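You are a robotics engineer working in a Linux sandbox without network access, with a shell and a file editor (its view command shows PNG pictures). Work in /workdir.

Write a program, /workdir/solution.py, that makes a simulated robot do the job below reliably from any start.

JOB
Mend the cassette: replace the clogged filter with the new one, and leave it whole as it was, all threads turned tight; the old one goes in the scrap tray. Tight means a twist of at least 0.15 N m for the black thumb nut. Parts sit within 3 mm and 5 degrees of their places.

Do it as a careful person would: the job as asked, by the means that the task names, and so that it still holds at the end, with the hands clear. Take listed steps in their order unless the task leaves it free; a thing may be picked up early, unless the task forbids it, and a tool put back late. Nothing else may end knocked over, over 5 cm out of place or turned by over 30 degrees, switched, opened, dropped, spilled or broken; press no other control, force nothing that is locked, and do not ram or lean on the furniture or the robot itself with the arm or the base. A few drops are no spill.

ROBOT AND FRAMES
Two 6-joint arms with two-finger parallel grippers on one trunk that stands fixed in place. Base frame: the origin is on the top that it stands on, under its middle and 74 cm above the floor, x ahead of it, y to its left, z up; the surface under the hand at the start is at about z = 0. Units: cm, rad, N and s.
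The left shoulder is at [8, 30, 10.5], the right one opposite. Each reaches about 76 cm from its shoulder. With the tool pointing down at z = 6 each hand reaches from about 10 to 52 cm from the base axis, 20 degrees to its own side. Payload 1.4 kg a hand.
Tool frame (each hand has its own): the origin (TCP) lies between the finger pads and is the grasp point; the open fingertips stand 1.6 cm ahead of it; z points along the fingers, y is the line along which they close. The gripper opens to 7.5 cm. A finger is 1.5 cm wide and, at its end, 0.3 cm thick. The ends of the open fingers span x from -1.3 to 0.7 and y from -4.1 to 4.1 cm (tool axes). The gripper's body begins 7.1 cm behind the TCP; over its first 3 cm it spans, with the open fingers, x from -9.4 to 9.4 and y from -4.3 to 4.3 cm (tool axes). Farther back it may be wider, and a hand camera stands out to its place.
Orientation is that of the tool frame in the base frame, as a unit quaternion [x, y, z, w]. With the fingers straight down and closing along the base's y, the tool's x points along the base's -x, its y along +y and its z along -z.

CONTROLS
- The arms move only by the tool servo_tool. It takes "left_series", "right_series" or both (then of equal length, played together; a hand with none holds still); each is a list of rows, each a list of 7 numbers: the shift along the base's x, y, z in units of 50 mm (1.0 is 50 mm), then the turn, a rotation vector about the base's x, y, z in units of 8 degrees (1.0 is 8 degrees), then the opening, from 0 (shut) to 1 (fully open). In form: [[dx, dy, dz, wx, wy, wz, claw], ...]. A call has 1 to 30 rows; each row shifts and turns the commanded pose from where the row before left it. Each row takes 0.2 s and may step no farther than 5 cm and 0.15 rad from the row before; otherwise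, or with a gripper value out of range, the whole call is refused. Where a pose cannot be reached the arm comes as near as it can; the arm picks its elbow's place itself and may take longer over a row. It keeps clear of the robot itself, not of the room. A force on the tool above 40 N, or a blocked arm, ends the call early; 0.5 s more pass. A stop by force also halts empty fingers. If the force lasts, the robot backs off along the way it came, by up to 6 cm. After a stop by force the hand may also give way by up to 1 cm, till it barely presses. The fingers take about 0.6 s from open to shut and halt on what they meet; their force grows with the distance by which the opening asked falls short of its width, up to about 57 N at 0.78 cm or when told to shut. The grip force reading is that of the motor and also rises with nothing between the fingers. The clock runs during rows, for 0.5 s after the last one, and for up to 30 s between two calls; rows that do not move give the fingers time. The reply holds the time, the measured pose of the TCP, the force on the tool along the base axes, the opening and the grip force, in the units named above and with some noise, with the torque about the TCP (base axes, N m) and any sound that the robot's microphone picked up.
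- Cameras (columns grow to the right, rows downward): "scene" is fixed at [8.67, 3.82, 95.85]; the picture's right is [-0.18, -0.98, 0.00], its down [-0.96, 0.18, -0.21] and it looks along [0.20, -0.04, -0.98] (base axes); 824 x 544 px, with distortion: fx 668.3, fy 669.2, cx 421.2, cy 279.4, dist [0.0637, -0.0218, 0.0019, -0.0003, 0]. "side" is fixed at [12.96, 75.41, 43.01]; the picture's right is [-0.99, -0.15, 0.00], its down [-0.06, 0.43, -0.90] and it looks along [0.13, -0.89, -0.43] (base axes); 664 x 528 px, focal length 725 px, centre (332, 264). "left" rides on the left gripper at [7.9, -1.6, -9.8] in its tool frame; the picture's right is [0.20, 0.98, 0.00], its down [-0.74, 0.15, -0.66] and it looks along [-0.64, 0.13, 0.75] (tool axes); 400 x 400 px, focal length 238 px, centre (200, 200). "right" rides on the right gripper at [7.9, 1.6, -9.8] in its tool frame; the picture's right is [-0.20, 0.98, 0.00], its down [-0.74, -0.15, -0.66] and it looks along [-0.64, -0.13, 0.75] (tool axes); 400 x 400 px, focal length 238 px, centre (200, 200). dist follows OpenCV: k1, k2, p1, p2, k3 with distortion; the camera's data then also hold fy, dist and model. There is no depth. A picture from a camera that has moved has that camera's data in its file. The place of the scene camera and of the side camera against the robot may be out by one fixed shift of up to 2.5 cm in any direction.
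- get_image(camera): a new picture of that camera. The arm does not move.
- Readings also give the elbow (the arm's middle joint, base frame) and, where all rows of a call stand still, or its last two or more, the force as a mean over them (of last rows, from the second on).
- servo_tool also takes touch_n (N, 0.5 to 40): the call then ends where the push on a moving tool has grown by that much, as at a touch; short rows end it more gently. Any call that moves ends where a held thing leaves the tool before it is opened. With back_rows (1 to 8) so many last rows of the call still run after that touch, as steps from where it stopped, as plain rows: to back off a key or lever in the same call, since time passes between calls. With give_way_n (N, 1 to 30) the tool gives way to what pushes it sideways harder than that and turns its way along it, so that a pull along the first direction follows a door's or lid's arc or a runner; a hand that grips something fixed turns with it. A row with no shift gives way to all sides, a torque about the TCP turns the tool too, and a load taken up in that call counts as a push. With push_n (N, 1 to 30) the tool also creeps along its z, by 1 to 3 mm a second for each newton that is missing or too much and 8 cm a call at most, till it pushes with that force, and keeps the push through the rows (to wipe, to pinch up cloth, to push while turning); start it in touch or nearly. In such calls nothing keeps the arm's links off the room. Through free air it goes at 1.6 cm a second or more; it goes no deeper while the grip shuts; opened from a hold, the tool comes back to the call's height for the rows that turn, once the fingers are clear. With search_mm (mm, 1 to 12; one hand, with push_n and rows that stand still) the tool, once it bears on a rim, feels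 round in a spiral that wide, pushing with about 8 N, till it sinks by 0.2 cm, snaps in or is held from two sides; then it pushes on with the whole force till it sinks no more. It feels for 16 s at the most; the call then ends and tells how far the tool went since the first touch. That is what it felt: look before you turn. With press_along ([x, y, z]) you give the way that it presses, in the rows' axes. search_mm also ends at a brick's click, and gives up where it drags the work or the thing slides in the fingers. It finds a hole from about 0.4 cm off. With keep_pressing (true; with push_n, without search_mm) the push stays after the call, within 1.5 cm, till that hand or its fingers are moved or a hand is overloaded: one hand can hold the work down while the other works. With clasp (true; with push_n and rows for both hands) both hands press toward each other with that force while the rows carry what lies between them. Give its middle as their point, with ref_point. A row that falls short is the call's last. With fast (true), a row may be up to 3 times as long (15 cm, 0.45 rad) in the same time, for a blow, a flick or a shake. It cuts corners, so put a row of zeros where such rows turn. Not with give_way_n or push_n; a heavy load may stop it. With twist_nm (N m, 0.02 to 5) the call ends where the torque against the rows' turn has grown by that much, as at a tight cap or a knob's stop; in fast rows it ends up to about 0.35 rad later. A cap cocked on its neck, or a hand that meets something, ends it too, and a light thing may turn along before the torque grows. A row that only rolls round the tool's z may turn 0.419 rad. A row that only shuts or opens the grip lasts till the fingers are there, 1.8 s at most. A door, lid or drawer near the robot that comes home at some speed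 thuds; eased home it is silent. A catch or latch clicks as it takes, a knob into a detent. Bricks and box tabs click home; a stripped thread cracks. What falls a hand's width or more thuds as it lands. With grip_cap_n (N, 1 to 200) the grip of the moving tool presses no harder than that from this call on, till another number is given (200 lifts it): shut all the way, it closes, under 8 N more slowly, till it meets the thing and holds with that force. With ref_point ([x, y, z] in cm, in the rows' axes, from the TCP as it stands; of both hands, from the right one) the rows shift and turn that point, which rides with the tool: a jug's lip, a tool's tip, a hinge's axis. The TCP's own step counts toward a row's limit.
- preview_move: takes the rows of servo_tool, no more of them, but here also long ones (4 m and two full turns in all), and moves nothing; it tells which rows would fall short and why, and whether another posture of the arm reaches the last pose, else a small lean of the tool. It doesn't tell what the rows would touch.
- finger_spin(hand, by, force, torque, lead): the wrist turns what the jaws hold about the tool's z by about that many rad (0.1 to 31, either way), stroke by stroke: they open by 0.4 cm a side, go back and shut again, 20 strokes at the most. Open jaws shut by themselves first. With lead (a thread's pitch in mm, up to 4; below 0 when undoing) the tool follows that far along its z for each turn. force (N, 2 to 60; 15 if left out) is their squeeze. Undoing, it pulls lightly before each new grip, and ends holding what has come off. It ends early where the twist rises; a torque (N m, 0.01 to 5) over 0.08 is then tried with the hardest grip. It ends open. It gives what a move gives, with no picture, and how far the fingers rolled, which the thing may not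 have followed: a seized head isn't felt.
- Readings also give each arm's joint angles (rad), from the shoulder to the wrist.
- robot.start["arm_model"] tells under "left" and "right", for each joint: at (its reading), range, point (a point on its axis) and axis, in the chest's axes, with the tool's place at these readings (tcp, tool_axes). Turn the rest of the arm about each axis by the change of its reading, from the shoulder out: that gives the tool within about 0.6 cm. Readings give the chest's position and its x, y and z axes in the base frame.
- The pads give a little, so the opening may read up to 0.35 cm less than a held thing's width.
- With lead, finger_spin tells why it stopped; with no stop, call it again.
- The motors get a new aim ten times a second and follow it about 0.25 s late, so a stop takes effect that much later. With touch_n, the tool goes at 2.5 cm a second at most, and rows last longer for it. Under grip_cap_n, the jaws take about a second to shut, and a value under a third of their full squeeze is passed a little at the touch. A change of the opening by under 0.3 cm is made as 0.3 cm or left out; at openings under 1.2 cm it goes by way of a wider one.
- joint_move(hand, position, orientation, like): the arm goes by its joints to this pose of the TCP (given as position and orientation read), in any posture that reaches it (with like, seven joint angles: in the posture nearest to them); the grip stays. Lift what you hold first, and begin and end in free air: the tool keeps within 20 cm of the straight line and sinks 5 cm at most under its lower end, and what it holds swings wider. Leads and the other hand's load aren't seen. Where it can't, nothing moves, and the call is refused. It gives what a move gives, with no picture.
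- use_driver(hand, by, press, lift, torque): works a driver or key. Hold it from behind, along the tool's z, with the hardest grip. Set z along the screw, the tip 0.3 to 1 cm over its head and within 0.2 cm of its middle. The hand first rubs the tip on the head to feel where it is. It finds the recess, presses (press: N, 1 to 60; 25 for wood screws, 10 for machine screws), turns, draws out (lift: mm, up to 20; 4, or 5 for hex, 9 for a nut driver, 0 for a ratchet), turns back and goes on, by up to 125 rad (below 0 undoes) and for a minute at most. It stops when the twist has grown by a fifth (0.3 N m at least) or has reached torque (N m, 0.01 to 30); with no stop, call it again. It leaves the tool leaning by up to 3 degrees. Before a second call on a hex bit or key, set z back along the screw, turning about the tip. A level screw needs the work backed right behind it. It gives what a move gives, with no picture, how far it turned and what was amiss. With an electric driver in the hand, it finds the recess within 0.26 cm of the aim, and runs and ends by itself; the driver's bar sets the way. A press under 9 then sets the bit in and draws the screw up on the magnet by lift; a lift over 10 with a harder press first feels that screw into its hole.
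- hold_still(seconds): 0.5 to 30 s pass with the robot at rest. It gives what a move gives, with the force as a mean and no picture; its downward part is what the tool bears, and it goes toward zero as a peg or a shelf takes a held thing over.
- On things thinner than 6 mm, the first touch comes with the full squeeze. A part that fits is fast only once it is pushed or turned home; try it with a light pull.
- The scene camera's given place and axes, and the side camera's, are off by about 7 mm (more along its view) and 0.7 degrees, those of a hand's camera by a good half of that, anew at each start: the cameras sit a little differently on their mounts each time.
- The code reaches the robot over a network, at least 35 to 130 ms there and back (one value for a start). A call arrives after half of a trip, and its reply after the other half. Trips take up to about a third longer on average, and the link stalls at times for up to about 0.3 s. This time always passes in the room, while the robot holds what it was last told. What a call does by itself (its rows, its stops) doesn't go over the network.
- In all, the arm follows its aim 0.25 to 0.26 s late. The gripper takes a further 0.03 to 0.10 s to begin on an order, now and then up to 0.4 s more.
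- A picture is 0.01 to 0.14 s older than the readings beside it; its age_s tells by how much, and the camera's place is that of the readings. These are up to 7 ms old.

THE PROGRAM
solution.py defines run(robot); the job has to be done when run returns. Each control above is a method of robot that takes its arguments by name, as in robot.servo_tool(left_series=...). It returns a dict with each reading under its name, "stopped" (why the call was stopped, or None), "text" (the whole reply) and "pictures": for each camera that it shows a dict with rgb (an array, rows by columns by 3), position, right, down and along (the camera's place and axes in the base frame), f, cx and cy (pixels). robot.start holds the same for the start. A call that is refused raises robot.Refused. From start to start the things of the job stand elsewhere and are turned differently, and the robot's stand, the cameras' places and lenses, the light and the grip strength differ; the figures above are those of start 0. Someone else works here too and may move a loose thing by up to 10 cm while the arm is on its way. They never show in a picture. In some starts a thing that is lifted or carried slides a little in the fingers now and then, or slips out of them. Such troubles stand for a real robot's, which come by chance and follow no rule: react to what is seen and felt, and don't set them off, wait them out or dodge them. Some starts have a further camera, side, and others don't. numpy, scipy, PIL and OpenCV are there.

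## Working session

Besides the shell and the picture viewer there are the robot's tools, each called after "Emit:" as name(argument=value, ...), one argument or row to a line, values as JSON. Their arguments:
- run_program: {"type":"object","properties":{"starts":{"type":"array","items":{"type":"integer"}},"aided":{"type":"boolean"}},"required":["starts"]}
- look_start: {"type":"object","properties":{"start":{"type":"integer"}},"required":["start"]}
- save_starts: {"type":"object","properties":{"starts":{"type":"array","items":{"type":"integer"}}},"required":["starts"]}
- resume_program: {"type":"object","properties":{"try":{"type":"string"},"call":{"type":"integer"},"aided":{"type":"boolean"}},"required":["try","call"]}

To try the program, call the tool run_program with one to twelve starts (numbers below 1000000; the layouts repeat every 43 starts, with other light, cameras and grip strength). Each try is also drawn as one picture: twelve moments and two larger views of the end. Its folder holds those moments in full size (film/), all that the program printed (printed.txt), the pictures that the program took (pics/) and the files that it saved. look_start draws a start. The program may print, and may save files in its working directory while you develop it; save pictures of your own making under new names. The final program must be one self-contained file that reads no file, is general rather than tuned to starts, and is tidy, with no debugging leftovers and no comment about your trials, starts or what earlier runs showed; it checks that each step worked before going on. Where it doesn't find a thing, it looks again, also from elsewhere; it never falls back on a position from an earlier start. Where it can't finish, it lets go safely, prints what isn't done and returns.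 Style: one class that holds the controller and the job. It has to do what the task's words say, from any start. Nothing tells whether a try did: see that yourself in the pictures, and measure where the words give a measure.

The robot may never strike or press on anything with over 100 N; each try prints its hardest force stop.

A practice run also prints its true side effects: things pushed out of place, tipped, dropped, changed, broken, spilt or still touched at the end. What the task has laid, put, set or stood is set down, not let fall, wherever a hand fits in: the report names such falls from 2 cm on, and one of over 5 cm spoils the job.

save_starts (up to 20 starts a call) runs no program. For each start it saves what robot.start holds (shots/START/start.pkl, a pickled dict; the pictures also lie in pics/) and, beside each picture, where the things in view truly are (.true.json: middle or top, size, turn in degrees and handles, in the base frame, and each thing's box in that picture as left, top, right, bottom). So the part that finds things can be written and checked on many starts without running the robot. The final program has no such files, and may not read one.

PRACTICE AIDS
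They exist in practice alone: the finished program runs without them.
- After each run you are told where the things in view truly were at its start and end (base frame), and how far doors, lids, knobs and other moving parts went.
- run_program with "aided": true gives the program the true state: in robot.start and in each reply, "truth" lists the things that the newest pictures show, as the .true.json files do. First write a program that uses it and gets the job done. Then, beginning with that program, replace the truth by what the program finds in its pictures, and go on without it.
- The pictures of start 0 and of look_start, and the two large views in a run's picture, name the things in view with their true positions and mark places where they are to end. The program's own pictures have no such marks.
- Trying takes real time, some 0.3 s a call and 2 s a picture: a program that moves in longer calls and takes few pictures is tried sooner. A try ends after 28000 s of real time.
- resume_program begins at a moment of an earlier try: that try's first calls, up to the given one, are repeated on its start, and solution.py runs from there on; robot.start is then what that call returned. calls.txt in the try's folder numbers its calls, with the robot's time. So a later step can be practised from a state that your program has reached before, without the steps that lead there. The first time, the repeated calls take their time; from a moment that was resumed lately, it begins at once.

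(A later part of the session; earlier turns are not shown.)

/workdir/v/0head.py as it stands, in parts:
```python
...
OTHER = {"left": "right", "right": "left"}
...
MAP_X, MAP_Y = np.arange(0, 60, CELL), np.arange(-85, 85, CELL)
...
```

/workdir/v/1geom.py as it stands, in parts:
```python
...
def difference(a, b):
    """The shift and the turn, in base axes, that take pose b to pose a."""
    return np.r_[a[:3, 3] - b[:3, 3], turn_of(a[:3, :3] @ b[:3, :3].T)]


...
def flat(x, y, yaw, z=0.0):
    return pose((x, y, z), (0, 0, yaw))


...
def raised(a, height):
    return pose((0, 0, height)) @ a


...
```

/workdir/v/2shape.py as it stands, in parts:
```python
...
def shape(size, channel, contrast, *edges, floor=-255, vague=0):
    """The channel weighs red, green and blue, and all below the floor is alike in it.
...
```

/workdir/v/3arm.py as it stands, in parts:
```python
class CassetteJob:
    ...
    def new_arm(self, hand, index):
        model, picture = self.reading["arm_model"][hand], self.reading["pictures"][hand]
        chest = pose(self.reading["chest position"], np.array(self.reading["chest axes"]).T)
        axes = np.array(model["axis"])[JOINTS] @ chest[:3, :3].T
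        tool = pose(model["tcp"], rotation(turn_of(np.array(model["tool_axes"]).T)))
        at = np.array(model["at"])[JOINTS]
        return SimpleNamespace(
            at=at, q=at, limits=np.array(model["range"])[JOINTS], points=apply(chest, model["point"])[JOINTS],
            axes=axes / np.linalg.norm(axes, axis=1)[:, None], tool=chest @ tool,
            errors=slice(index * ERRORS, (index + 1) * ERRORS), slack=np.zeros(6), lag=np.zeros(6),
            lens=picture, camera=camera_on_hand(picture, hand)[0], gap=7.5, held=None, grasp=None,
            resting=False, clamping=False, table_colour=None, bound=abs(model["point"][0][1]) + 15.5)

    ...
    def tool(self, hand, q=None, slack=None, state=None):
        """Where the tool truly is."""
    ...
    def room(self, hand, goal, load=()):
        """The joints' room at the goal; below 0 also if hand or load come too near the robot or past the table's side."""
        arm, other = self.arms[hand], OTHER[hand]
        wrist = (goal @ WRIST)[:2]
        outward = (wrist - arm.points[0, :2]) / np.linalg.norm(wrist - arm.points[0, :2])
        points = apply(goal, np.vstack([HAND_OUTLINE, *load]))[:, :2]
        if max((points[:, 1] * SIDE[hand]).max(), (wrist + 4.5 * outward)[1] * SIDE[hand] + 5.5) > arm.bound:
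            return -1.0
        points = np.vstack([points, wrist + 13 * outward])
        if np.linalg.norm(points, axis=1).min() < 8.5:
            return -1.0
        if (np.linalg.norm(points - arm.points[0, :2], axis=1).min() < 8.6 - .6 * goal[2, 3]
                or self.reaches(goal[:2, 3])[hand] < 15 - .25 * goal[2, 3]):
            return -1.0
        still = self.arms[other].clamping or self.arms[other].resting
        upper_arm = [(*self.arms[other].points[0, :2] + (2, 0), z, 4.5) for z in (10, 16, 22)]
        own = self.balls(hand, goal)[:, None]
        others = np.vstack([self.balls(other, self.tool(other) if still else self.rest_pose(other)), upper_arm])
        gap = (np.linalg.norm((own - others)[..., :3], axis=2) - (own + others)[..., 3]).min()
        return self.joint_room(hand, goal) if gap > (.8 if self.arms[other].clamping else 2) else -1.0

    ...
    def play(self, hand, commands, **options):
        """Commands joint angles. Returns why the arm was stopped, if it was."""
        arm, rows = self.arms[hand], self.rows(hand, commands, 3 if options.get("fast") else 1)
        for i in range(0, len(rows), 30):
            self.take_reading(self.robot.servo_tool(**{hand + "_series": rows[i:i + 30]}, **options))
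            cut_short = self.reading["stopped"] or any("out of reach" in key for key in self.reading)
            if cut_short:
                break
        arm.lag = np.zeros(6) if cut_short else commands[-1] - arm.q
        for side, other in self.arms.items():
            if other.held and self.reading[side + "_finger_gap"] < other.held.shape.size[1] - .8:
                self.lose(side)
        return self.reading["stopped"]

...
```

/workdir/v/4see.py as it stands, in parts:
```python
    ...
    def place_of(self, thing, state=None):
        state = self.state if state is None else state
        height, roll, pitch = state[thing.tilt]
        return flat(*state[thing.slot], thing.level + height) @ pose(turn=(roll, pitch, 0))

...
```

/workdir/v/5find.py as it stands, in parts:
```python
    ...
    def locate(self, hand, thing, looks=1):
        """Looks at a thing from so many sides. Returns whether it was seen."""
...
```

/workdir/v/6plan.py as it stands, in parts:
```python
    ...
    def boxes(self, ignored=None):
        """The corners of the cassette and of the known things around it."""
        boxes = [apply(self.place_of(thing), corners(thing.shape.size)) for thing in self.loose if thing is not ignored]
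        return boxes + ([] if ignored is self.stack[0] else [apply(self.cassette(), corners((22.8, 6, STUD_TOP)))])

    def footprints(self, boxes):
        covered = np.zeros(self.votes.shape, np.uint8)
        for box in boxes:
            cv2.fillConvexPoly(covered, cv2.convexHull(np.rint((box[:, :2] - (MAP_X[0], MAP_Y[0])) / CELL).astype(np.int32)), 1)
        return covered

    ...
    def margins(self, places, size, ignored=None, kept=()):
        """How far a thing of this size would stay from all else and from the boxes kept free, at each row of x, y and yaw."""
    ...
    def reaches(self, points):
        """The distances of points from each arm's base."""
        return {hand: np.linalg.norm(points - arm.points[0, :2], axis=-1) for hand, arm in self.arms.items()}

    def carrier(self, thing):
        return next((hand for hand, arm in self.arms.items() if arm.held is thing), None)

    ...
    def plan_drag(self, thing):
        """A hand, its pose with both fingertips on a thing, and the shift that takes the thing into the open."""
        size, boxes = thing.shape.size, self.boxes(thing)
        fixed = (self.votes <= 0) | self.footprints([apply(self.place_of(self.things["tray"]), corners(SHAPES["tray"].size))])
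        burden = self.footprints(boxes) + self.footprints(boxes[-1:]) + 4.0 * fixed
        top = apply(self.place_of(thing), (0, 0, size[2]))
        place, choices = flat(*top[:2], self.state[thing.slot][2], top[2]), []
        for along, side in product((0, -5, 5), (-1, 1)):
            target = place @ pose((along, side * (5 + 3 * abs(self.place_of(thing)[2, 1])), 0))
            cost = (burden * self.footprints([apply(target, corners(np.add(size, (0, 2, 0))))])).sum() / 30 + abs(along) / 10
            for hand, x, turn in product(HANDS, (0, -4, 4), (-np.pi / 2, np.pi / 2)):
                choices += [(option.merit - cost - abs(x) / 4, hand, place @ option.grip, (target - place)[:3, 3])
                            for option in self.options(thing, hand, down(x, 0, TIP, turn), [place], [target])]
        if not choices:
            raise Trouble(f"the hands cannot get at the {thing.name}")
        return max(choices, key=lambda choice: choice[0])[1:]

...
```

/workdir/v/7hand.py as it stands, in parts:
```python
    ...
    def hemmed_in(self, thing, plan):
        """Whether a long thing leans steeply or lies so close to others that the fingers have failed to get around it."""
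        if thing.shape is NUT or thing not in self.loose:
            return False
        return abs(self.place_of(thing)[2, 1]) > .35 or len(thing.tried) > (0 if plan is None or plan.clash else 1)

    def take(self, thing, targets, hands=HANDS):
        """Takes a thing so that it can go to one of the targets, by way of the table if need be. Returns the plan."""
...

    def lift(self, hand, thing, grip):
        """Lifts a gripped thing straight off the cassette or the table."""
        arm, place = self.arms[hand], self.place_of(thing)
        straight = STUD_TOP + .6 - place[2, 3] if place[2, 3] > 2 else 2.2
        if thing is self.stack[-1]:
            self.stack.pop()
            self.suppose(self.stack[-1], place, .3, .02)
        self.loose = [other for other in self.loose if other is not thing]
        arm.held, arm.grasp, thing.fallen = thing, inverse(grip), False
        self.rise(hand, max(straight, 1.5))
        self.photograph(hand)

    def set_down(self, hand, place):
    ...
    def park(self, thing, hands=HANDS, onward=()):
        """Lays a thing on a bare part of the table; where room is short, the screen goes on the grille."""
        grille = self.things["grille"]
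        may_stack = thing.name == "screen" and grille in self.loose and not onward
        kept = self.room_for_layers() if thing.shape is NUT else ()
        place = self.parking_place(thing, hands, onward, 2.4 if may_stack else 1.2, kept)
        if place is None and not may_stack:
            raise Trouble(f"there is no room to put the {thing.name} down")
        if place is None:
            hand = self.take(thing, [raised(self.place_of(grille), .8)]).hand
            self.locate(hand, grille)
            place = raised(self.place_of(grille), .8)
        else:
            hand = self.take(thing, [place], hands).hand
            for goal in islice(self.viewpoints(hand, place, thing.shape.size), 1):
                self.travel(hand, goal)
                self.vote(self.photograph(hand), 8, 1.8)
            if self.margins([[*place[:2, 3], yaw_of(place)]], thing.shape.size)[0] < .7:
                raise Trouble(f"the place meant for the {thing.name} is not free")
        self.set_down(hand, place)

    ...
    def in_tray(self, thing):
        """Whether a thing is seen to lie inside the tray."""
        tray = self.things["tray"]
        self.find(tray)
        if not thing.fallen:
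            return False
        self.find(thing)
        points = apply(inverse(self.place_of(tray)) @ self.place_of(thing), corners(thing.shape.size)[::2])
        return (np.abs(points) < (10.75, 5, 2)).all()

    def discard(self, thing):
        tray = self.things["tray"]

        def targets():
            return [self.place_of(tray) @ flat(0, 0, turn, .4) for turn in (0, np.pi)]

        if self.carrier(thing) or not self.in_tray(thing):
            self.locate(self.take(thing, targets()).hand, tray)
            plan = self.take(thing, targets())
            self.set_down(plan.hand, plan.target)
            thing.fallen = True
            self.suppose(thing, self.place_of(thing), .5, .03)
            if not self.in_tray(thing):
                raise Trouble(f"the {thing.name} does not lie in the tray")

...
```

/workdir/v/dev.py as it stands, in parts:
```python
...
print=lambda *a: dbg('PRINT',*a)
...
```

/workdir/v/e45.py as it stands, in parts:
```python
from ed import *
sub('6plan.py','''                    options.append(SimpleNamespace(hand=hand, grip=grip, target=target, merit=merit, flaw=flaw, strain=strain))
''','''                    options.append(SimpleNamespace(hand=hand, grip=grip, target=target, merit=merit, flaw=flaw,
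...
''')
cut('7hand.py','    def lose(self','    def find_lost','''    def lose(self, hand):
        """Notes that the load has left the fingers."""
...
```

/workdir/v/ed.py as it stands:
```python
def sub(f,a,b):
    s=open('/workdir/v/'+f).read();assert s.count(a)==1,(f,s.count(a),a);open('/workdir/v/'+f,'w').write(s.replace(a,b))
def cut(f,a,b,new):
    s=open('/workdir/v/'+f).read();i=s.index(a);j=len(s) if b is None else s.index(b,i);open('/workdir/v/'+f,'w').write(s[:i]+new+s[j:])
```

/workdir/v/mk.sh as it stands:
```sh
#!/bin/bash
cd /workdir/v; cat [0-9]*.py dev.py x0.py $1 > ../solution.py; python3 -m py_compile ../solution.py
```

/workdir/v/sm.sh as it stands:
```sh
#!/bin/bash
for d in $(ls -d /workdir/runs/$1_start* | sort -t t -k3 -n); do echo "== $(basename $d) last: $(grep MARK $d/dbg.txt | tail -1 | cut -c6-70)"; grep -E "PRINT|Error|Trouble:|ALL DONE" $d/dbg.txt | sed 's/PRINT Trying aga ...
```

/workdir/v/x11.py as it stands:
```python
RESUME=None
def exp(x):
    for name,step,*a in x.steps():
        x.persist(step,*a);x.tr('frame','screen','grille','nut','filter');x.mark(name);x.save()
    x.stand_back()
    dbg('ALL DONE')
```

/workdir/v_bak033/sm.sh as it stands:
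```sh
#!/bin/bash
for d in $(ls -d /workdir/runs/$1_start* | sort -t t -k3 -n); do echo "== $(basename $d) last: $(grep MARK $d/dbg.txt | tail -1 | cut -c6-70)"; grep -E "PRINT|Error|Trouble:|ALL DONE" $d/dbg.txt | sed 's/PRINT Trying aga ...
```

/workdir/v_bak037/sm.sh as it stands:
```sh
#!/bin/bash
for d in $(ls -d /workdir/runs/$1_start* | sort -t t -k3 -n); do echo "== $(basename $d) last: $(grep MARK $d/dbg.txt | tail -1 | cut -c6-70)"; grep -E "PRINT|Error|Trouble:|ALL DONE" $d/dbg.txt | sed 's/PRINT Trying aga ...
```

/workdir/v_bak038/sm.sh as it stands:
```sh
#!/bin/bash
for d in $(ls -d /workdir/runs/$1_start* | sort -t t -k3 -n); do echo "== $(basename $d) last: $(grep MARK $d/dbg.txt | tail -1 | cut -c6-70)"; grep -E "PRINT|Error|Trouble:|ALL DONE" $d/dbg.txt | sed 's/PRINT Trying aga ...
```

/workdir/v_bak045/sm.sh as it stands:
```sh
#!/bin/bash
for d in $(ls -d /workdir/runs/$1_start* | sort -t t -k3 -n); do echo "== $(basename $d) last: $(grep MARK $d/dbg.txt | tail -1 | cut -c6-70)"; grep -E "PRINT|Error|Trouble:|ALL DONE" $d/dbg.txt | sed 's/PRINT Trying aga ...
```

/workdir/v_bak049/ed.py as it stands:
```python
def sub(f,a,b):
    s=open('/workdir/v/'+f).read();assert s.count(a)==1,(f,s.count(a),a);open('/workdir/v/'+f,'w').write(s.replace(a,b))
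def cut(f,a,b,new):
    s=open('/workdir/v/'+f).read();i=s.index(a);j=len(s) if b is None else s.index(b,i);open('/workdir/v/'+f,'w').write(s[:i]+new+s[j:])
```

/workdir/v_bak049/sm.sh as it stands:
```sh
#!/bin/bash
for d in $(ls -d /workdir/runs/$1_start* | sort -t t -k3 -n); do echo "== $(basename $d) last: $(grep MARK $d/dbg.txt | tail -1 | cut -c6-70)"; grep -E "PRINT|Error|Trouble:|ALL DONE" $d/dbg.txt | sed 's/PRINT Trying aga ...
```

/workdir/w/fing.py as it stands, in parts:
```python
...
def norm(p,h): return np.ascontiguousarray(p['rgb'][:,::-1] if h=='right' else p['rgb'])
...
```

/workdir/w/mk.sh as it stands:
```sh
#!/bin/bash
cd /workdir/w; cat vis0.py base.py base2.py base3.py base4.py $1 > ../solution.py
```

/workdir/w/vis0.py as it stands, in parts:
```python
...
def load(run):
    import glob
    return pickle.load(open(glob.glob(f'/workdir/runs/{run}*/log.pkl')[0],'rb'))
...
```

```bash
cd /workdir/v; cp -r /workdir/v /workdir/v_bak051; cat > e52.py <<'EOF'
from ed import *
sub('7hand.py','''            hand = self.take(thing, [raised(self.place_of(grille), .8)]).hand
            self.locate(hand, grille)
            place = raised(self.place_of(grille), .8)
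''','''            plan = self.take_onto(thing, grille, .8)
            hand, place = plan.hand, plan.target
''')
sub('7hand.py','''    def lift(self, hand, thing, grip):''','''    def take_onto(self, thing, base, height):
        """Takes a thing so that it can go onto another, either way round, and has a fresh look at that. Returns the plan."""
        def targets():
            return [self.place_of(base) @ flat(0, 0, turn, height) for turn in (0, np.pi)]

        self.locate(self.take(thing, targets()).hand, base)
        return self.take(thing, targets())

    def lift(self, hand, thing, grip):''')
cut('7hand.py','''        tray = self.things["tray"]

        def targets():''','''            self.set_down(plan.hand, plan.target)
            thing.fallen''','''        if self.carrier(thing) or not self.in_tray(thing):
            plan = self.take_onto(thing, self.things["tray"], .4)
''')
sub('7hand.py','''        return abs(self.place_of(thing)[2, 1]) > .35 or len(thing.tried) > (0 if plan is None or plan.clash else 1)
''','''        crowded = self.margins([self.state[thing.slot]], thing.shape.size, thing)[0] < 1.5
        return abs(self.place_of(thing)[2, 1]) > .35 or len(thing.tried) > (0 if plan is None or plan.clash else 1 if crowded else 3)
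''')
sub('6plan.py','''        burden = self.footprints(boxes) + self.footprints(boxes[-1:]) + 4.0 * fixed
''','''        cells = np.dstack(np.meshgrid(MAP_X, MAP_Y))
        near_robot = np.min([np.linalg.norm(cells, axis=2), *self.reaches(cells).values()], axis=0) < 14
        burden = self.footprints(boxes) + self.footprints(boxes[-1:]) + 4.0 * fixed + near_robot
''')
# poses at which the arm has met the robot itself
sub('3arm.py','''resting=False, clamping=False, table_colour=None,''','''barred=[], resting=False, clamping=False, table_colour=None,''')
sub('3arm.py','''        still = self.arms[other].clamping or self.arms[other].resting
''','''        if any(np.linalg.norm(difference(goal, barred) * (1, 1, 0, 0, 0, 6)) < 3 for barred in arm.barred):
            return -1.0
        still = self.arms[other].clamping or self.arms[other].resting
''')
sub('3arm.py','''        arm.lag = np.zeros(6) if cut_short else commands[-1] - arm.q
''','''        arm.lag = np.zeros(6) if cut_short else commands[-1] - arm.q
        if "meet the robot's body" in self.reading["text"] and not self.arms[OTHER[hand]].clamping:
            arm.barred.append(self.tool(hand))
''')
EOF
python3 e52.py; grep -n "def discard" -A12 7hand.py; grep -n "robot's body" /workdir/runs/051*/calls.txt | head -3 | cut -c1-300; python3 - <<'EOF'
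import pickle
C=pickle.load(open('/workdir/runs/051_start106/calls.pkl','rb'))
for n,k,o in C:
    if any('reach' in a for a in o): print(n,[ (a,b) for a,b in o.items() if 'reach' in a], o['left_position'],o['left_orientation'])
EOF
```

```text
274:    def discard(self, thing):
275-        if self.carrier(thing) or not self.in_tray(thing):
276-            plan = self.take_onto(thing, self.things["tray"], .4)
277-            self.set_down(plan.hand, plan.target)
278-            thing.fallen = True
279-            self.suppose(thing, self.place_of(thing), .5, .03)
280-            if not self.in_tray(thing):
281-                raise Trouble(f"the {thing.name} does not lie in the tray")
282-
283-    def shift_cassette(self, end):
284-        """Slides the cassette to an x, y and yaw, just skimming the table."""
285-        grille = self.stack[-1]
286-        plan = self.plan(grille, [flat(*end, grille.level)], depth=.3)
servo_tool [('left hand out of reach, approached as far as the arm can', "row 10 (row 10: the arm would meet the robot's body; short by 0.4 cm and 0.105 rad)")] [13.59, 20.64, 8.92] [0.528, 0.849, 0.009, -0.001]
servo_tool [('left hand out of reach, approached as far as the arm can', "row 1 (row 1: the arm would meet the robot's body; short by 0.5 cm and 0.105 rad)")] [13.58, 20.66, 8.91] [0.528, 0.849, 0.009, -0.001]
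servo_tool [('left hand out of reach, approached as far as the arm can', "row 2 (row 2: the arm would meet the robot's body; short by 0.4 cm and 0.052 rad)")] [10.99, 16.01, 3.48] [0.859, 0.512, 0.007, -0.017]
servo_tool [('left hand out of reach, approached as far as the arm can', "row 2 (row 2: the arm would meet the robot's body; short by 0.3 cm and 0.052 rad)")] [11.01, 16.02, 3.42] [0.859, 0.511, 0.007, -0.018]
servo_tool [('left hand out of reach, approached as far as the arm can', "row 2 (row 2: the arm would meet the robot's body; short by 0.4 cm and 0.035 rad)")] [10.98, 16.05, 3.04] [0.858, 0.514, 0.01, -0.018]
```

```bash
cd /workdir/v; python3 - <<'EOF'
from ed import *
sub('3arm.py','arm.barred.append(self.tool(hand))','arm.barred.append(self.tool(hand, commands[-1]))')
EOF
./mk.sh x11.py; timeout 500 python3 t15.py 29 30 31 2>&1 | cut -c1-200
```

```text
29 1s mv 10 to [  28.    2. -111.] l36:0/0 | str 4.2/4.2 | g 3.9 l26:0/0 | s 3.6 r23:0/0 | clo r25:0/0 | new l36:0/0 | s r39:0/0 | g l36:0/0
30 1s mv 4 to [  24.   -8. -106.] r28:0/0 | str 4.2/4.2 | g 4.1 l24:0/0 | s 2.6 r36:0/0 | clo r30:0/0 | new l42:0/0 | s r28:0/0 | g l42:0/0
31 1s mv 2 to [ 25.   4. -65.] l32:0/0 | str 4.2/4.2 | g 3.6 r35:0/0 | s 2.8 l38:0/0 | clo r25:0/0 | new l32:0/0 | s l32:0/0 | g r39:0/0
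```

Emit:
run_program(
  starts=[115,116,117,118,119,120,121,122,123,124,125,126],
  aided=true,
)

```text
start 115: the program ran to its end; ended at 1497 s after 727 calls; force stops 0; side effects: none; picture: runs/052_start115/film.png
truly, at the start (base frame, cm): cassette frame middle [36.9, 7.0, 2.8], turned -153.0 degrees; carbon pad middle [36.9, 7.0, 0.7], turned -153.0 degrees; new filter middle [41.4, 24.7, 0.8], turned 164.0 degrees; dust screen middle [36.9, 7.0, 3.1], turned -153.0 degrees; grille middle [36.9, 7.0, 3.9], turned -153.0 degrees; black thumb nut middle [45.8, 11.5, 5.0], turned -153.0 degrees; black thumb nut middle [27.9, 2.5, 5.0], turned -153.0 degrees; clogged filter middle [36.9, 7.0, 1.9], turned -153.0 degrees; scrap tray top [30.2, -23.9, 0.4], turned -97.0 degrees; battery lid middle [38.7, 39.2, 1.7], turned -90.0 degrees; black battery middle [31.9, 37.0, 1.5], turned -90.0 degrees; scrap tray middle [30.2, -23.9, 1.4], turned -97.0 degrees; black battery middle [31.9, 41.4, 1.5], turned -90.0 degrees; parts board middle [32.9, 44.2, 0.8], turned -90.0 degrees; infrared window middle [25.3, 39.2, 1.4], turned -87.0 degrees; circuit board middle [35.9, 49.3, 2.1], turned -92.0 degrees
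truly, at the end (base frame, cm): cassette frame middle [36.9, 7.2, 2.8], turned -154.0 degrees; carbon pad middle [36.9, 7.2, 0.7], turned -154.0 degrees; new filter middle [36.9, 7.2, 1.9], turned 26.0 degrees; dust screen middle [36.9, 7.2, 3.1], turned -154.0 degrees; grille middle [36.9, 7.2, 3.9], turned -154.0 degrees; black thumb nut middle [45.9, 11.6, 5.0], turned 117.0 degrees; black thumb nut middle [27.9, 2.8, 5.0], turned 10.0 degrees; clogged filter middle [30.2, -23.9, 1.2], turned 173.0 degrees; scrap tray top [30.2, -23.9, 0.4], turned -97.0 degrees; infrared window middle [25.3, 39.2, 1.4], turned -87.0 degrees; black battery middle [31.9, 37.0, 1.5], turned -90.0 degrees; black battery middle [31.9, 41.4, 1.5], turned -90.0 degrees; parts board middle [32.9, 44.2, 0.8], turned -90.0 degrees; key mat middle [26.1, 49.4, 1.2], turned -90.0 degrees; battery lid middle [38.7, 39.2, 1.7], turned -90.0 degrees; circuit board middle [35.9, 49.3, 2.1], turned -92.0 degrees

start 116: the program ran to its end; ended at 1462 s after 728 calls; force stops 0; side effects: none; picture: runs/052_start116/film.png
truly, at the start (base frame, cm): cassette frame middle [27.9, -5.9, 2.8], turned -139.0 degrees; carbon pad middle [27.9, -5.9, 0.7], turned -139.0 degrees; new filter middle [24.7, 11.2, 0.8], turned -24.0 degrees; dust screen middle [27.9, -5.9, 3.1], turned -139.0 degrees; grille middle [27.9, -5.9, 3.9], turned -139.0 degrees; black thumb nut middle [35.4, 0.6, 5.0], turned -139.0 degrees; black thumb nut middle [20.3, -12.5, 5.0], turned -139.0 degrees; clogged filter middle [27.9, -5.9, 1.9], turned -139.0 degrees; scrap tray top [35.8, -26.5, 0.4], turned -69.0 degrees; scrap tray middle [35.8, -26.5, 1.4], turned -69.0 degrees; battery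 lid middle [38.7, 39.2, 1.7], turned -90.0 degrees; black battery middle [31.9, 37.0, 1.5], turned -90.0 degrees; black battery middle [31.9, 41.4, 1.5], turned -90.0 degrees; parts board middle [32.9, 44.2, 0.8], turned -90.0 degrees; infrared window middle [25.3, 39.2, 1.4], turned -87.0 degrees; circuit board middle [35.9, 49.3, 2.1], turned -92.0 degrees
truly, at the end (base frame, cm): cassette frame middle [27.7, -5.9, 2.8], turned -139.0 degrees; carbon pad middle [27.6, -5.9, 0.7], turned -139.0 degrees; new filter middle [27.6, -5.9, 1.9], turned -139.0 degrees; dust screen middle [27.6, -6.0, 3.1], turned -139.0 degrees; grille middle [27.7, -6.0, 3.9], turned -139.0 degrees; black thumb nut middle [35.2, 0.7, 5.0], turned 166.0 degrees; black thumb nut middle [20.1, -12.4, 5.0], turned 93.0 degrees; clogged filter middle [35.8, -26.2, 1.2], turned -159.0 degrees; scrap tray top [35.8, -26.5, 0.4], turned -69.0 degrees; infrared window middle [25.3, 39.2, 1.4], turned -87.0 degrees; black battery middle [31.9, 37.0, 1.5], turned -90.0 degrees; black battery middle [31.9, 41.4, 1.5], turned -90.0 degrees; parts board middle [32.9, 44.2, 0.8], turned -90.0 degrees; battery lid middle [38.7, 39.2, 1.7], turned -90.0 degrees; circuit board middle [35.9, 49.3, 2.1], turned -92.0 degrees; scrap tray middle [35.8, -26.5, 1.4], turned -69.0 degrees

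start 117: the program ran to its end; ended at 1565 s after 783 calls; force stops 0; side effects: none; picture: runs/052_start117/film.png
truly, at the start (base frame, cm): cassette frame middle [26.7, 5.0, 2.8], turned -40.0 degrees; new filter middle [24.5, 25.6, 0.8], turned -35.0 degrees; dust screen middle [26.7, 5.0, 3.1], turned -40.0 degrees; grille middle [26.7, 5.0, 3.9], turned -40.0 degrees; black thumb nut middle [19.0, 11.4, 5.0], turned -40.0 degrees; black thumb nut middle [34.4, -1.4, 5.0], turned -40.0 degrees; scrap tray top [28.2, -19.3, 0.4], turned 55.0 degrees; battery lid middle [38.7, 39.2, 1.7], turned -90.0 degrees; black battery middle [31.9, 37.0, 1.5], turned -90.0 degrees; black battery middle [31.9, 41.4, 1.5], turned -90.0 degrees; scrap tray middle [28.2, -19.3, 1.4], turned 55.0 degrees; parts board middle [32.9, 44.2, 0.8], turned -90.0 degrees; infrared window middle [25.3, 39.2, 1.4], turned -87.0 degrees; circuit board middle [35.9, 49.3, 2.1], turned -92.0 degrees; key mat middle [26.1, 49.4, 1.2], turned -90.0 degrees; filter cassette leaflet middle [57.7, -8.2, 13.3], turned -92.0 degrees
truly, at the end (base frame, cm): cassette frame middle [26.8, 4.7, 2.8], turned -41.0 degrees; new filter middle [26.8, 4.7, 1.9], turned -41.0 degrees; dust screen middle [26.8, 4.6, 3.1], turned -41.0 degrees; grille middle [26.8, 4.6, 3.9], turned -41.0 degrees; black thumb nut middle [19.3, 11.3, 5.0], turned -149.0 degrees; black thumb nut middle [34.4, -1.9, 5.0], turned -100.0 degrees; clogged filter middle [28.3, -19.7, 1.2], turned 145.0 degrees; scrap tray top [28.2, -19.3, 0.4], turned 55.0 degrees; infrared window middle [25.3, 39.2, 1.4], turned -87.0 degrees; black battery middle [31.9, 37.0, 1.5], turned -90.0 degrees;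 black battery middle [31.9, 41.4, 1.5], turned -90.0 degrees; key mat middle [26.1, 49.4, 1.2], turned -90.0 degrees; parts board middle [32.9, 44.2, 0.8], turned -90.0 degrees; battery lid middle [38.7, 39.2, 1.7], turned -90.0 degrees; circuit board middle [35.9, 49.3, 2.1], turned -92.0 degrees; scrap tray middle [28.2, -19.3, 1.4], turned 55.0 degrees

start 118: the program ran to its end; ended at 1464 s after 737 calls; force stops 0; side effects: none; picture: runs/052_start118/film.png
truly, at the start (base frame, cm): cassette frame middle [23.9, -5.0, 2.8], turned -126.0 degrees; carbon pad middle [23.9, -5.0, 0.7], turned -126.0 degrees; new filter middle [34.1, 17.9, 0.8], turned 178.0 degrees; dust screen middle [23.9, -5.0, 3.1], turned -126.0 degrees; grille middle [23.9, -5.0, 3.9], turned -126.0 degrees; black thumb nut middle [29.9, 3.1, 5.0], turned -126.0 degrees; black thumb nut middle [18.0, -13.0, 5.0], turned -126.0 degrees; clogged filter middle [23.9, -5.0, 1.9], turned -126.0 degrees; scrap tray top [34.8, -24.5, 0.4], turned -86.0 degrees; scrap tray middle [34.8, -24.5, 1.4], turned -86.0 degrees; battery lid middle [38.7, 39.2, 1.7], turned -90.0 degrees; black battery middle [31.9, 37.0, 1.5], turned -90.0 degrees; black battery middle [31.9, 41.4, 1.5], turned -90.0 degrees; parts board middle [32.9, 44.2, 0.8], turned -90.0 degrees; infrared window middle [25.3, 39.2, 1.4], turned -87.0 degrees; circuit board middle [35.9, 49.3, 2.1], turned -92.0 degrees
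truly, at the end (base frame, cm): cassette frame middle [23.9, -4.7, 2.8], turned -127.0 degrees; carbon pad middle [23.9, -4.7, 0.7], turned -127.0 degrees; new filter middle [23.9, -4.8, 1.9], turned 53.0 degrees; dust screen middle [23.9, -4.8, 3.1], turned -127.0 degrees; grille middle [23.9, -4.8, 3.9], turned -127.0 degrees; black thumb nut middle [29.9, 3.3, 5.0], turned 112.0 degrees; black thumb nut middle [17.9, -12.7, 5.0], turned 138.0 degrees; clogged filter middle [34.9, -24.6, 1.2], turned -176.0 degrees; scrap tray top [34.8, -24.5, 0.4], turned -86.0 degrees; infrared window middle [25.3, 39.2, 1.4], turned -87.0 degrees; black battery middle [31.9, 37.0, 1.5], turned -90.0 degrees; black battery middle [31.9, 41.4, 1.5], turned -90.0 degrees; parts board middle [32.9, 44.2, 0.8], turned -90.0 degrees; key mat middle [26.1, 49.4, 1.2], turned -90.0 degrees; battery lid middle [38.7, 39.2, 1.7], turned -90.0 degrees; circuit board middle [35.9, 49.3, 2.1], turned -92.0 degrees

start 119: the program ran to its end; ended at 1558 s after 746 calls; force stops 0; side effects: none; picture: runs/052_start119/film.png
truly, at the start (base frame, cm): cassette frame middle [29.3, -1.6, 2.8], turned -97.0 degrees; carbon pad middle [29.3, -1.6, 0.7], turned -97.0 degrees; new filter middle [27.1, 22.7, 0.8], turned 14.0 degrees; dust screen middle [29.3, -1.6, 3.1], turned -97.0 degrees; grille middle [29.3, -1.6, 3.9], turned -97.0 degrees; black thumb nut middle [30.6, 8.4, 5.0], turned -97.0 degrees; black thumb nut middle [28.0, -11.5, 5.0], turned -97.0 degrees; clogged filter middle [29.3, -1.6, 1.9], turned -97.0 degrees; scrap tray top [29.8, -24.7, 0.4], turned -112.0 degrees; battery lid middle [33.7, 34.2, 1.7], turned -90.0 degrees; scrap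 tray middle [29.8, -24.7, 1.4], turned -112.0 degrees; black battery middle [26.9, 32.0, 1.5], turned -90.0 degrees; black battery middle [26.9, 36.4, 1.5], turned -90.0 degrees; parts board middle [27.9, 39.2, 0.8], turned -90.0 degrees; circuit board middle [30.9, 44.3, 2.1], turned -92.0 degrees; infrared window middle [20.3, 34.2, 1.4], turned -87.0 degrees
truly, at the end (base frame, cm): cassette frame middle [29.2, -2.2, 2.8], turned -104.0 degrees; carbon pad middle [29.1, -2.2, 0.7], turned -104.0 degrees; new filter middle [29.1, -2.3, 1.9], turned -104.0 degrees; dust screen middle [29.2, -2.2, 3.1], turned -104.0 degrees; grille middle [29.1, -2.3, 3.9], turned -104.0 degrees; black thumb nut middle [31.6, 7.5, 5.0], turned -165.0 degrees; black thumb nut middle [26.8, -11.9, 5.0], turned 123.0 degrees; clogged filter middle [29.6, -24.7, 1.2], turned 158.0 degrees; scrap tray top [29.7, -24.8, 0.4], turned -112.0 degrees; black battery middle [26.9, 36.4, 1.5], turned -90.0 degrees; parts board middle [27.9, 39.2, 0.8], turned -90.0 degrees; infrared window middle [20.3, 34.2, 1.4], turned -87.0 degrees; black battery middle [26.9, 32.0, 1.5], turned -90.0 degrees; circuit board middle [30.9, 44.3, 2.1], turned -92.0 degrees; battery lid middle [33.7, 34.2, 1.7], turned -90.0 degrees; scrap tray middle [29.7, -24.8, 1.4], turned -112.0 degrees

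start 120: the program ran to its end; ended at 1473 s after 717 calls; force stops 0; side effects: none; picture: runs/052_start120/film.png
truly, at the start (base frame, cm): cassette frame middle [37.7, 5.6, 2.8], turned -101.0 degrees; carbon pad middle [37.7, 5.6, 0.7], turned -101.0 degrees; new filter middle [19.9, 8.9, 0.8], turned 73.0 degrees; dust screen middle [37.7, 5.6, 3.1], turned -101.0 degrees; grille middle [37.7, 5.6, 3.9], turned -101.0 degrees; black thumb nut middle [39.7, 15.4, 5.0], turned -101.0 degrees; black thumb nut middle [35.7, -4.2, 5.0], turned -101.0 degrees; clogged filter middle [37.7, 5.6, 1.9], turned -101.0 degrees; scrap tray top [25.7, -20.2, 0.4], turned -59.0 degrees; battery lid middle [38.7, 39.2, 1.7], turned -90.0 degrees; black battery middle [31.9, 37.0, 1.5], turned -90.0 degrees; black battery middle [31.9, 41.4, 1.5], turned -90.0 degrees; parts board middle [32.9, 44.2, 0.8], turned -90.0 degrees; scrap tray middle [25.7, -20.2, 1.4], turned -59.0 degrees; circuit board middle [35.9, 49.3, 2.1], turned -92.0 degrees; key mat middle [26.1, 49.4, 1.2], turned -90.0 degrees
truly, at the end (base frame, cm): cassette frame middle [37.3, 5.5, 2.8], turned -102.0 degrees; carbon pad middle [37.3, 5.5, 0.7], turned -101.0 degrees; new filter middle [37.3, 5.5, 1.9], turned 79.0 degrees; dust screen middle [37.3, 5.5, 3.1], turned -101.0 degrees; grille middle [37.3, 5.5, 3.9], turned -101.0 degrees; black thumb nut middle [39.3, 15.3, 5.0], turned 150.0 degrees; black thumb nut middle [35.3, -4.3, 5.0], turned 50.0 degrees; clogged filter middle [25.8, -20.1, 1.2], turned -149.0 degrees; scrap tray top [25.7, -20.2, 0.4], turned -59.0 degrees; infrared window middle [25.3, 39.2, 1.4], turned -87.0 degrees; black battery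 middle [31.9, 41.4, 1.5], turned -90.0 degrees; parts board middle [32.9, 44.2, 0.8], turned -90.0 degrees; battery lid middle [38.7, 39.2, 1.7], turned -90.0 degrees; scrap tray middle [25.7, -20.2, 1.4], turned -59.0 degrees; remote control leaflet middle [58.3, 61.0, 13.3], turned -90.0 degrees

start 121: the program ran to its end; ended at 1477 s after 728 calls; force stops 0; side effects: none; picture: runs/052_start121/film.png
truly, at the start (base frame, cm): cassette frame middle [28.6, -0.4, 2.8], turned -145.0 degrees; carbon pad middle [28.6, -0.4, 0.7], turned -145.0 degrees; new filter middle [13.9, 13.1, 0.8], turned 2.0 degrees; dust screen middle [28.6, -0.4, 3.1], turned -145.0 degrees; grille middle [28.6, -0.4, 3.9], turned -145.0 degrees; black thumb nut middle [36.8, 5.3, 5.0], turned -145.0 degrees; black thumb nut middle [20.3, -6.1, 5.0], turned -145.0 degrees; clogged filter middle [28.6, -0.4, 1.9], turned -145.0 degrees; scrap tray top [25.7, -28.2, 0.4], turned -107.0 degrees; battery lid middle [38.7, 29.2, 1.7], turned -90.0 degrees; black battery middle [31.9, 31.4, 1.5], turned -90.0 degrees; black battery middle [31.9, 27.0, 1.5], turned -90.0 degrees; parts board middle [32.9, 34.2, 0.8], turned -90.0 degrees; circuit board middle [35.9, 39.3, 2.1], turned -92.0 degrees; infrared window middle [25.3, 29.2, 1.4], turned -87.0 degrees; scrap tray middle [25.7, -28.2, 1.4], turned -107.0 degrees
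truly, at the end (base frame, cm): cassette frame middle [28.6, -0.4, 2.8], turned -146.0 degrees; carbon pad middle [28.6, -0.4, 0.7], turned -146.0 degrees; new filter middle [28.5, -0.4, 1.9], turned -146.0 degrees; dust screen middle [28.6, -0.4, 3.1], turned -145.0 degrees; grille middle [28.6, -0.4, 3.9], turned -145.0 degrees; black thumb nut middle [36.8, 5.3, 5.0], turned -167.0 degrees; black thumb nut middle [20.3, -6.1, 5.0], turned 108.0 degrees; clogged filter middle [25.8, -28.2, 1.2], turned 163.0 degrees; scrap tray top [25.7, -28.2, 0.4], turned -107.0 degrees; key mat middle [26.1, 39.4, 1.2], turned -90.0 degrees; infrared window middle [25.3, 29.2, 1.4], turned -87.0 degrees; black battery middle [31.9, 31.4, 1.5], turned -90.0 degrees; parts board middle [32.9, 34.2, 0.8], turned -90.0 degrees; scrap tray middle [25.7, -28.2, 1.4], turned -107.0 degrees; circuit board middle [35.9, 39.3, 2.1], turned -92.0 degrees; black battery middle [31.9, 27.0, 1.5], turned -90.0 degrees

start 122: the program ran to its end; ended at 1453 s after 731 calls; force stops 0; side effects: none; picture: runs/052_start122/film.png
truly, at the start (base frame, cm): cassette frame middle [37.1, -6.4, 2.8], turned -149.0 degrees; carbon pad middle [37.1, -6.4, 0.7], turned -149.0 degrees; new filter middle [37.4, 23.0, 0.8], turned 130.0 degrees; dust screen middle [37.1, -6.4, 3.1], turned -149.0 degrees; grille middle [37.1, -6.4, 3.9], turned -149.0 degrees; black thumb nut middle [45.6, -1.2, 5.0], turned -149.0 degrees; black thumb nut middle [28.5, -11.6, 5.0], turned -149.0 degrees; clogged filter middle [37.1, -6.4, 1.9], turned -149.0 degrees; battery lid middle [38.7, 39.2, 1.7], turned -90.0 degrees; black battery middle [31.9, 37.0, 1.5], turned -90.0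 degrees; black battery middle [31.9, 41.4, 1.5], turned -90.0 degrees; scrap tray middle [26.6, -26.7, 1.4], turned -89.0 degrees; parts board middle [32.9, 44.2, 0.8], turned -90.0 degrees; infrared window middle [25.3, 39.2, 1.4], turned -87.0 degrees; circuit board middle [35.9, 49.3, 2.1], turned -92.0 degrees; filter cassette leaflet middle [63.3, 3.6, 13.3], turned -86.0 degrees
truly, at the end (base frame, cm): cassette frame middle [37.0, -6.1, 2.8], turned -148.0 degrees; carbon pad middle [37.1, -6.1, 0.7], turned -148.0 degrees; new filter middle [37.0, -6.1, 1.9], turned 32.0 degrees; dust screen middle [37.0, -6.2, 3.1], turned -148.0 degrees; grille middle [37.0, -6.2, 3.9], turned -148.0 degrees; black thumb nut middle [45.5, -0.9, 5.0], turned 132.0 degrees; black thumb nut middle [28.5, -11.4, 5.0], turned 108.0 degrees; clogged filter middle [26.6, -26.7, 1.2], turned -179.0 degrees; scrap tray top [26.6, -26.7, 0.4], turned -89.0 degrees; infrared window middle [25.3, 39.2, 1.4], turned -87.0 degrees; black battery middle [31.9, 37.0, 1.5], turned -90.0 degrees; black battery middle [31.9, 41.4, 1.5], turned -90.0 degrees; parts board middle [32.9, 44.2, 0.8], turned -90.0 degrees; scrap tray middle [26.6, -26.7, 1.4], turned -89.0 degrees; battery lid middle [38.7, 39.2, 1.7], turned -90.0 degrees; remote control leaflet middle [58.3, 61.0, 13.3], turned -90.0 degrees

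start 123: the program ran to its end; ended at 1415 s after 693 calls; force stops 0; side effects: none; picture: runs/052_start123/film.png
truly, at the start (base frame, cm): cassette frame middle [28.3, -4.8, 2.8], turned -108.0 degrees; carbon pad middle [28.3, -4.8, 0.7], turned -108.0 degrees; new filter middle [24.8, 18.7, 0.8], turned 6.0 degrees; dust screen middle [28.3, -4.8, 3.1], turned -108.0 degrees; grille middle [28.3, -4.8, 3.9], turned -108.0 degrees; black thumb nut middle [31.4, 4.7, 5.0], turned -108.0 degrees; black thumb nut middle [25.2, -14.3, 5.0], turned -108.0 degrees; clogged filter middle [28.3, -4.8, 1.9], turned -108.0 degrees; scrap tray top [36.7, -28.2, 0.4], turned -77.0 degrees; battery lid middle [38.7, 29.2, 1.7], turned -90.0 degrees; scrap tray middle [36.7, -28.2, 1.4], turned -77.0 degrees; black battery middle [31.9, 31.4, 1.5], turned -90.0 degrees; black battery middle [31.9, 27.0, 1.5], turned -90.0 degrees; parts board middle [32.9, 34.2, 0.8], turned -90.0 degrees; circuit board middle [35.9, 39.3, 2.1], turned -92.0 degrees; infrared window middle [25.3, 29.2, 1.4], turned -87.0 degrees
truly, at the end (base frame, cm): cassette frame middle [28.5, -4.7, 2.8], turned -115.0 degrees; carbon pad middle [28.5, -4.6, 0.7], turned -115.0 degrees; new filter middle [28.5, -4.7, 1.9], turned -115.0 degrees; dust screen middle [28.5, -4.7, 3.1], turned -115.0 degrees; grille middle [28.5, -4.7, 3.9], turned -115.0 degrees; black thumb nut middle [32.7, 4.4, 5.0], turned 137.0 degrees; black thumb nut middle [24.3, -13.7, 5.0], turned 133.0 degrees; clogged filter middle [36.9, -28.2, 1.2], turned -167.0 degrees; scrap tray top [36.7, -28.2, 0.4], turned -77.0 degrees; black battery middle [31.9, 31.4, 1.5], turned -90.0 degrees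; parts board middle [32.9, 34.2, 0.8], turned -90.0 degrees; infrared window middle [25.3, 29.2, 1.4], turned -87.0 degrees; circuit board middle [35.9, 39.3, 2.1], turned -92.0 degrees; black battery middle [31.9, 27.0, 1.5], turned -90.0 degrees; battery lid middle [38.7, 29.2, 1.7], turned -90.0 degrees; scrap tray middle [36.7, -28.2, 1.4], turned -77.0 degrees

start 124: the program ran to its end; ended at 1483 s after 736 calls; force stops 0; side effects: none; picture: runs/052_start124/film.png
truly, at the start (base frame, cm): cassette frame middle [17.9, 1.9, 2.8], turned -77.0 degrees; carbon pad middle [17.9, 1.9, 0.7], turned -77.0 degrees; new filter middle [37.1, 4.0, 0.8], turned 143.0 degrees; dust screen middle [17.9, 1.9, 3.1], turned -77.0 degrees; grille middle [17.9, 1.9, 3.9], turned -77.0 degrees; black thumb nut middle [15.6, 11.7, 5.0], turned -77.0 degrees; black thumb nut middle [20.2, -7.8, 5.0], turned -77.0 degrees; clogged filter middle [17.9, 1.9, 1.9], turned -77.0 degrees; scrap tray top [37.5, -14.2, 0.4], turned 72.0 degrees; battery lid middle [38.7, 39.2, 1.7], turned -90.0 degrees; black battery middle [31.9, 37.0, 1.5], turned -90.0 degrees; black battery middle [31.9, 41.4, 1.5], turned -90.0 degrees; scrap tray middle [37.5, -14.2, 1.4], turned 72.0 degrees; parts board middle [32.9, 44.2, 0.8], turned -90.0 degrees; infrared window middle [25.3, 39.2, 1.4], turned -87.0 degrees; circuit board middle [35.9, 49.3, 2.1], turned -92.0 degrees
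truly, at the end (base frame, cm): cassette frame middle [17.9, 2.0, 2.8], turned -77.0 degrees; carbon pad middle [17.9, 2.0, 0.7], turned -77.0 degrees; new filter middle [17.9, 2.0, 1.9], turned 103.0 degrees; dust screen middle [17.9, 2.0, 3.1], turned -77.0 degrees; grille middle [17.9, 2.0, 3.9], turned -77.0 degrees; black thumb nut middle [15.7, 11.7, 5.0], turned -169.0 degrees; black thumb nut middle [20.1, -7.8, 5.0], turned -179.0 degrees; clogged filter middle [37.6, -14.2, 1.2], turned 162.0 degrees; scrap tray top [37.5, -14.2, 0.4], turned 72.0 degrees; infrared window middle [25.3, 39.2, 1.4], turned -87.0 degrees; black battery middle [31.9, 37.0, 1.5], turned -90.0 degrees; parts board middle [32.9, 44.2, 0.8], turned -90.0 degrees; key mat middle [26.1, 49.4, 1.2], turned -90.0 degrees; battery lid middle [38.7, 39.2, 1.7], turned -90.0 degrees; scrap tray middle [37.5, -14.2, 1.4], turned 72.0 degrees; front shell middle [32.4, 73.3, 2.2], turned -89.0 degrees

start 125: the program ran to its end; ended at 1495 s after 726 calls; force stops 0; side effects: none; picture: runs/052_start125/film.png
truly, at the start (base frame, cm): cassette frame middle [33.4, -8.6, 2.8], turned -77.0 degrees; carbon pad middle [33.4, -8.6, 0.7], turned -77.0 degrees; new filter middle [16.7, 13.1, 0.8], turned -22.0 degrees; dust screen middle [33.4, -8.6, 3.1], turned -77.0 degrees; grille middle [33.4, -8.6, 3.9], turned -77.0 degrees; black thumb nut middle [31.1, 1.1, 5.0], turned -77.0 degrees; black thumb nut middle [35.7, -18.3, 5.0], turned -77.0 degrees; clogged filter middle [33.4, -8.6, 1.9], turned -77.0 degrees; scrap tray top [40.6, -35.7, 0.4], turned -64.0 degrees; battery lid middle [38.7, 29.2, 1.7], turned -90.0 degrees; scrap tray middle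 [40.6, -35.7, 1.4], turned -64.0 degrees; black battery middle [31.9, 31.4, 1.5], turned -90.0 degrees; black battery middle [31.9, 27.0, 1.5], turned -90.0 degrees; parts board middle [32.9, 34.2, 0.8], turned -90.0 degrees; circuit board middle [35.9, 39.3, 2.1], turned -92.0 degrees; infrared window middle [25.3, 29.2, 1.4], turned -87.0 degrees
truly, at the end (base frame, cm): cassette frame middle [33.4, -8.4, 2.8], turned -77.0 degrees; carbon pad middle [33.4, -8.4, 0.7], turned -77.0 degrees; new filter middle [33.4, -8.4, 1.9], turned -77.0 degrees; dust screen middle [33.4, -8.4, 3.1], turned -77.0 degrees; grille middle [33.4, -8.4, 3.9], turned -77.0 degrees; black thumb nut middle [31.1, 1.3, 5.0], turned -152.0 degrees; black thumb nut middle [35.7, -18.1, 5.0], turned 171.0 degrees; clogged filter middle [40.9, -35.6, 1.2], turned -153.0 degrees; scrap tray top [40.6, -35.7, 0.4], turned -64.0 degrees; key mat middle [26.1, 39.4, 1.2], turned -90.0 degrees; black battery middle [31.9, 31.4, 1.5], turned -90.0 degrees; parts board middle [32.9, 34.2, 0.8], turned -90.0 degrees; infrared window middle [25.3, 29.2, 1.4], turned -87.0 degrees; circuit board middle [35.9, 39.3, 2.1], turned -92.0 degrees; black battery middle [31.9, 27.0, 1.5], turned -90.0 degrees; scrap tray middle [40.6, -35.7, 1.4], turned -64.0 degrees

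start 126: the program ran to its end; ended at 1531 s after 744 calls; force stops 0; side effects: none; picture: runs/052_start126/film.png
truly, at the start (base frame, cm): cassette frame middle [33.0, -4.5, 2.8], turned -63.0 degrees; carbon pad middle [33.0, -4.5, 0.7], turned -63.0 degrees; new filter middle [23.8, 16.9, 0.8], turned 161.0 degrees; dust screen middle [33.0, -4.5, 3.1], turned -63.0 degrees; grille middle [33.0, -4.5, 3.9], turned -63.0 degrees; black thumb nut middle [28.5, 4.5, 5.0], turned -63.0 degrees; black thumb nut middle [37.4, -13.4, 5.0], turned -63.0 degrees; clogged filter middle [33.0, -4.5, 1.9], turned -63.0 degrees; scrap tray top [31.7, -27.9, 0.4], turned -88.0 degrees; battery lid middle [38.7, 39.2, 1.7], turned -90.0 degrees; scrap tray middle [31.7, -27.9, 1.4], turned -88.0 degrees; black battery middle [31.9, 37.0, 1.5], turned -90.0 degrees; black battery middle [31.9, 41.4, 1.5], turned -90.0 degrees; parts board middle [32.9, 44.2, 0.8], turned -90.0 degrees; infrared window middle [25.3, 39.2, 1.4], turned -87.0 degrees; circuit board middle [35.9, 49.3, 2.1], turned -92.0 degrees
truly, at the end (base frame, cm): cassette frame middle [32.6, -4.6, 2.8], turned -65.0 degrees; carbon pad middle [32.5, -4.6, 0.7], turned -64.0 degrees; new filter middle [32.6, -4.7, 1.9], turned 116.0 degrees; dust screen middle [32.6, -4.6, 3.1], turned -64.0 degrees; grille middle [32.6, -4.6, 3.9], turned -65.0 degrees; black thumb nut middle [28.3, 4.4, 5.0], turned -132.0 degrees; black thumb nut middle [36.8, -13.7, 5.0], turned -160.0 degrees; clogged filter middle [31.8, -27.7, 1.2], turned -178.0 degrees; scrap tray top [31.6, -27.9, 0.4], turned -88.0 degrees; infrared window middle [25.3, 39.2, 1.4], turned -87.0 degrees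; black battery middle [31.9, 37.0, 1.5], turned -90.0 degrees; black battery middle [31.9, 41.4, 1.5], turned -90.0 degrees; parts board middle [32.9, 44.2, 0.8], turned -90.0 degrees; key mat middle [26.1, 49.4, 1.2], turned -90.0 degrees; scrap tray middle [31.6, -27.9, 1.4], turned -88.0 degrees; battery lid middle [38.7, 39.2, 1.7], turned -90.0 degrees
```

```bash
cd /workdir/v; ./sm.sh 052 130 8; cd ../runs; grep -H '!!' 052*/dbg.txt | grep -v "torque grew\|left the tool" | cut -c1-200
```

```text
== 052_start115 last: put the cassette back in its place call 726 t 1491.70 cpu 33.78 1
      1 ALL DONE
== 052_start116 last: put the cassette back in its place call 727 t 1456.90 cpu 34.56 1
      1 ALL DONE
== 052_start117 last: put the cassette back in its place call 782 t 1560.50 cpu 39.18 1
      2 something is under the left nut.
      1 the left nut slipped out of the left hand.
      1 the screen slipped out of the left hand.
      1 ALL DONE
== 052_start118 last: put the cassette back in its place call 736 t 1459.20 cpu 32.41 1
      1 ALL DONE
== 052_start119 last: put the cassette back in its place call 745 t 1553.60 cpu 39.35 1
      1 the screen slipped out of the right hand.
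      1 ALL DONE
== 052_start120 last: put the cassette back in its place call 716 t 1467.50 cpu 31.62 1
      1 ALL DONE
== 052_start121 last: put the cassette back in its place call 727 t 1471.30 cpu 34.31 1
      1 ALL DONE
== 052_start122 last: put the cassette back in its place call 730 t 1448.30 cpu 34.91 1
      1 ALL DONE
== 052_start123 last: put the cassette back in its place call 692 t 1411.10 cpu 33.19 1
      1 ALL DONE
== 052_start124 last: put the cassette back in its place call 735 t 1478.20 cpu 30.22 1
      1 ALL DONE
== 052_start125 last: put the cassette back in its place call 725 t 1489.60 cpu 32.71 1
      1 ALL DONE
== 052_start126 last: put the cassette back in its place call 743 t 1526.30 cpu 35.24 1
      1 the left hand did not get its grip.
      1 the new filter was not where it had been.
      1 ALL DONE
```

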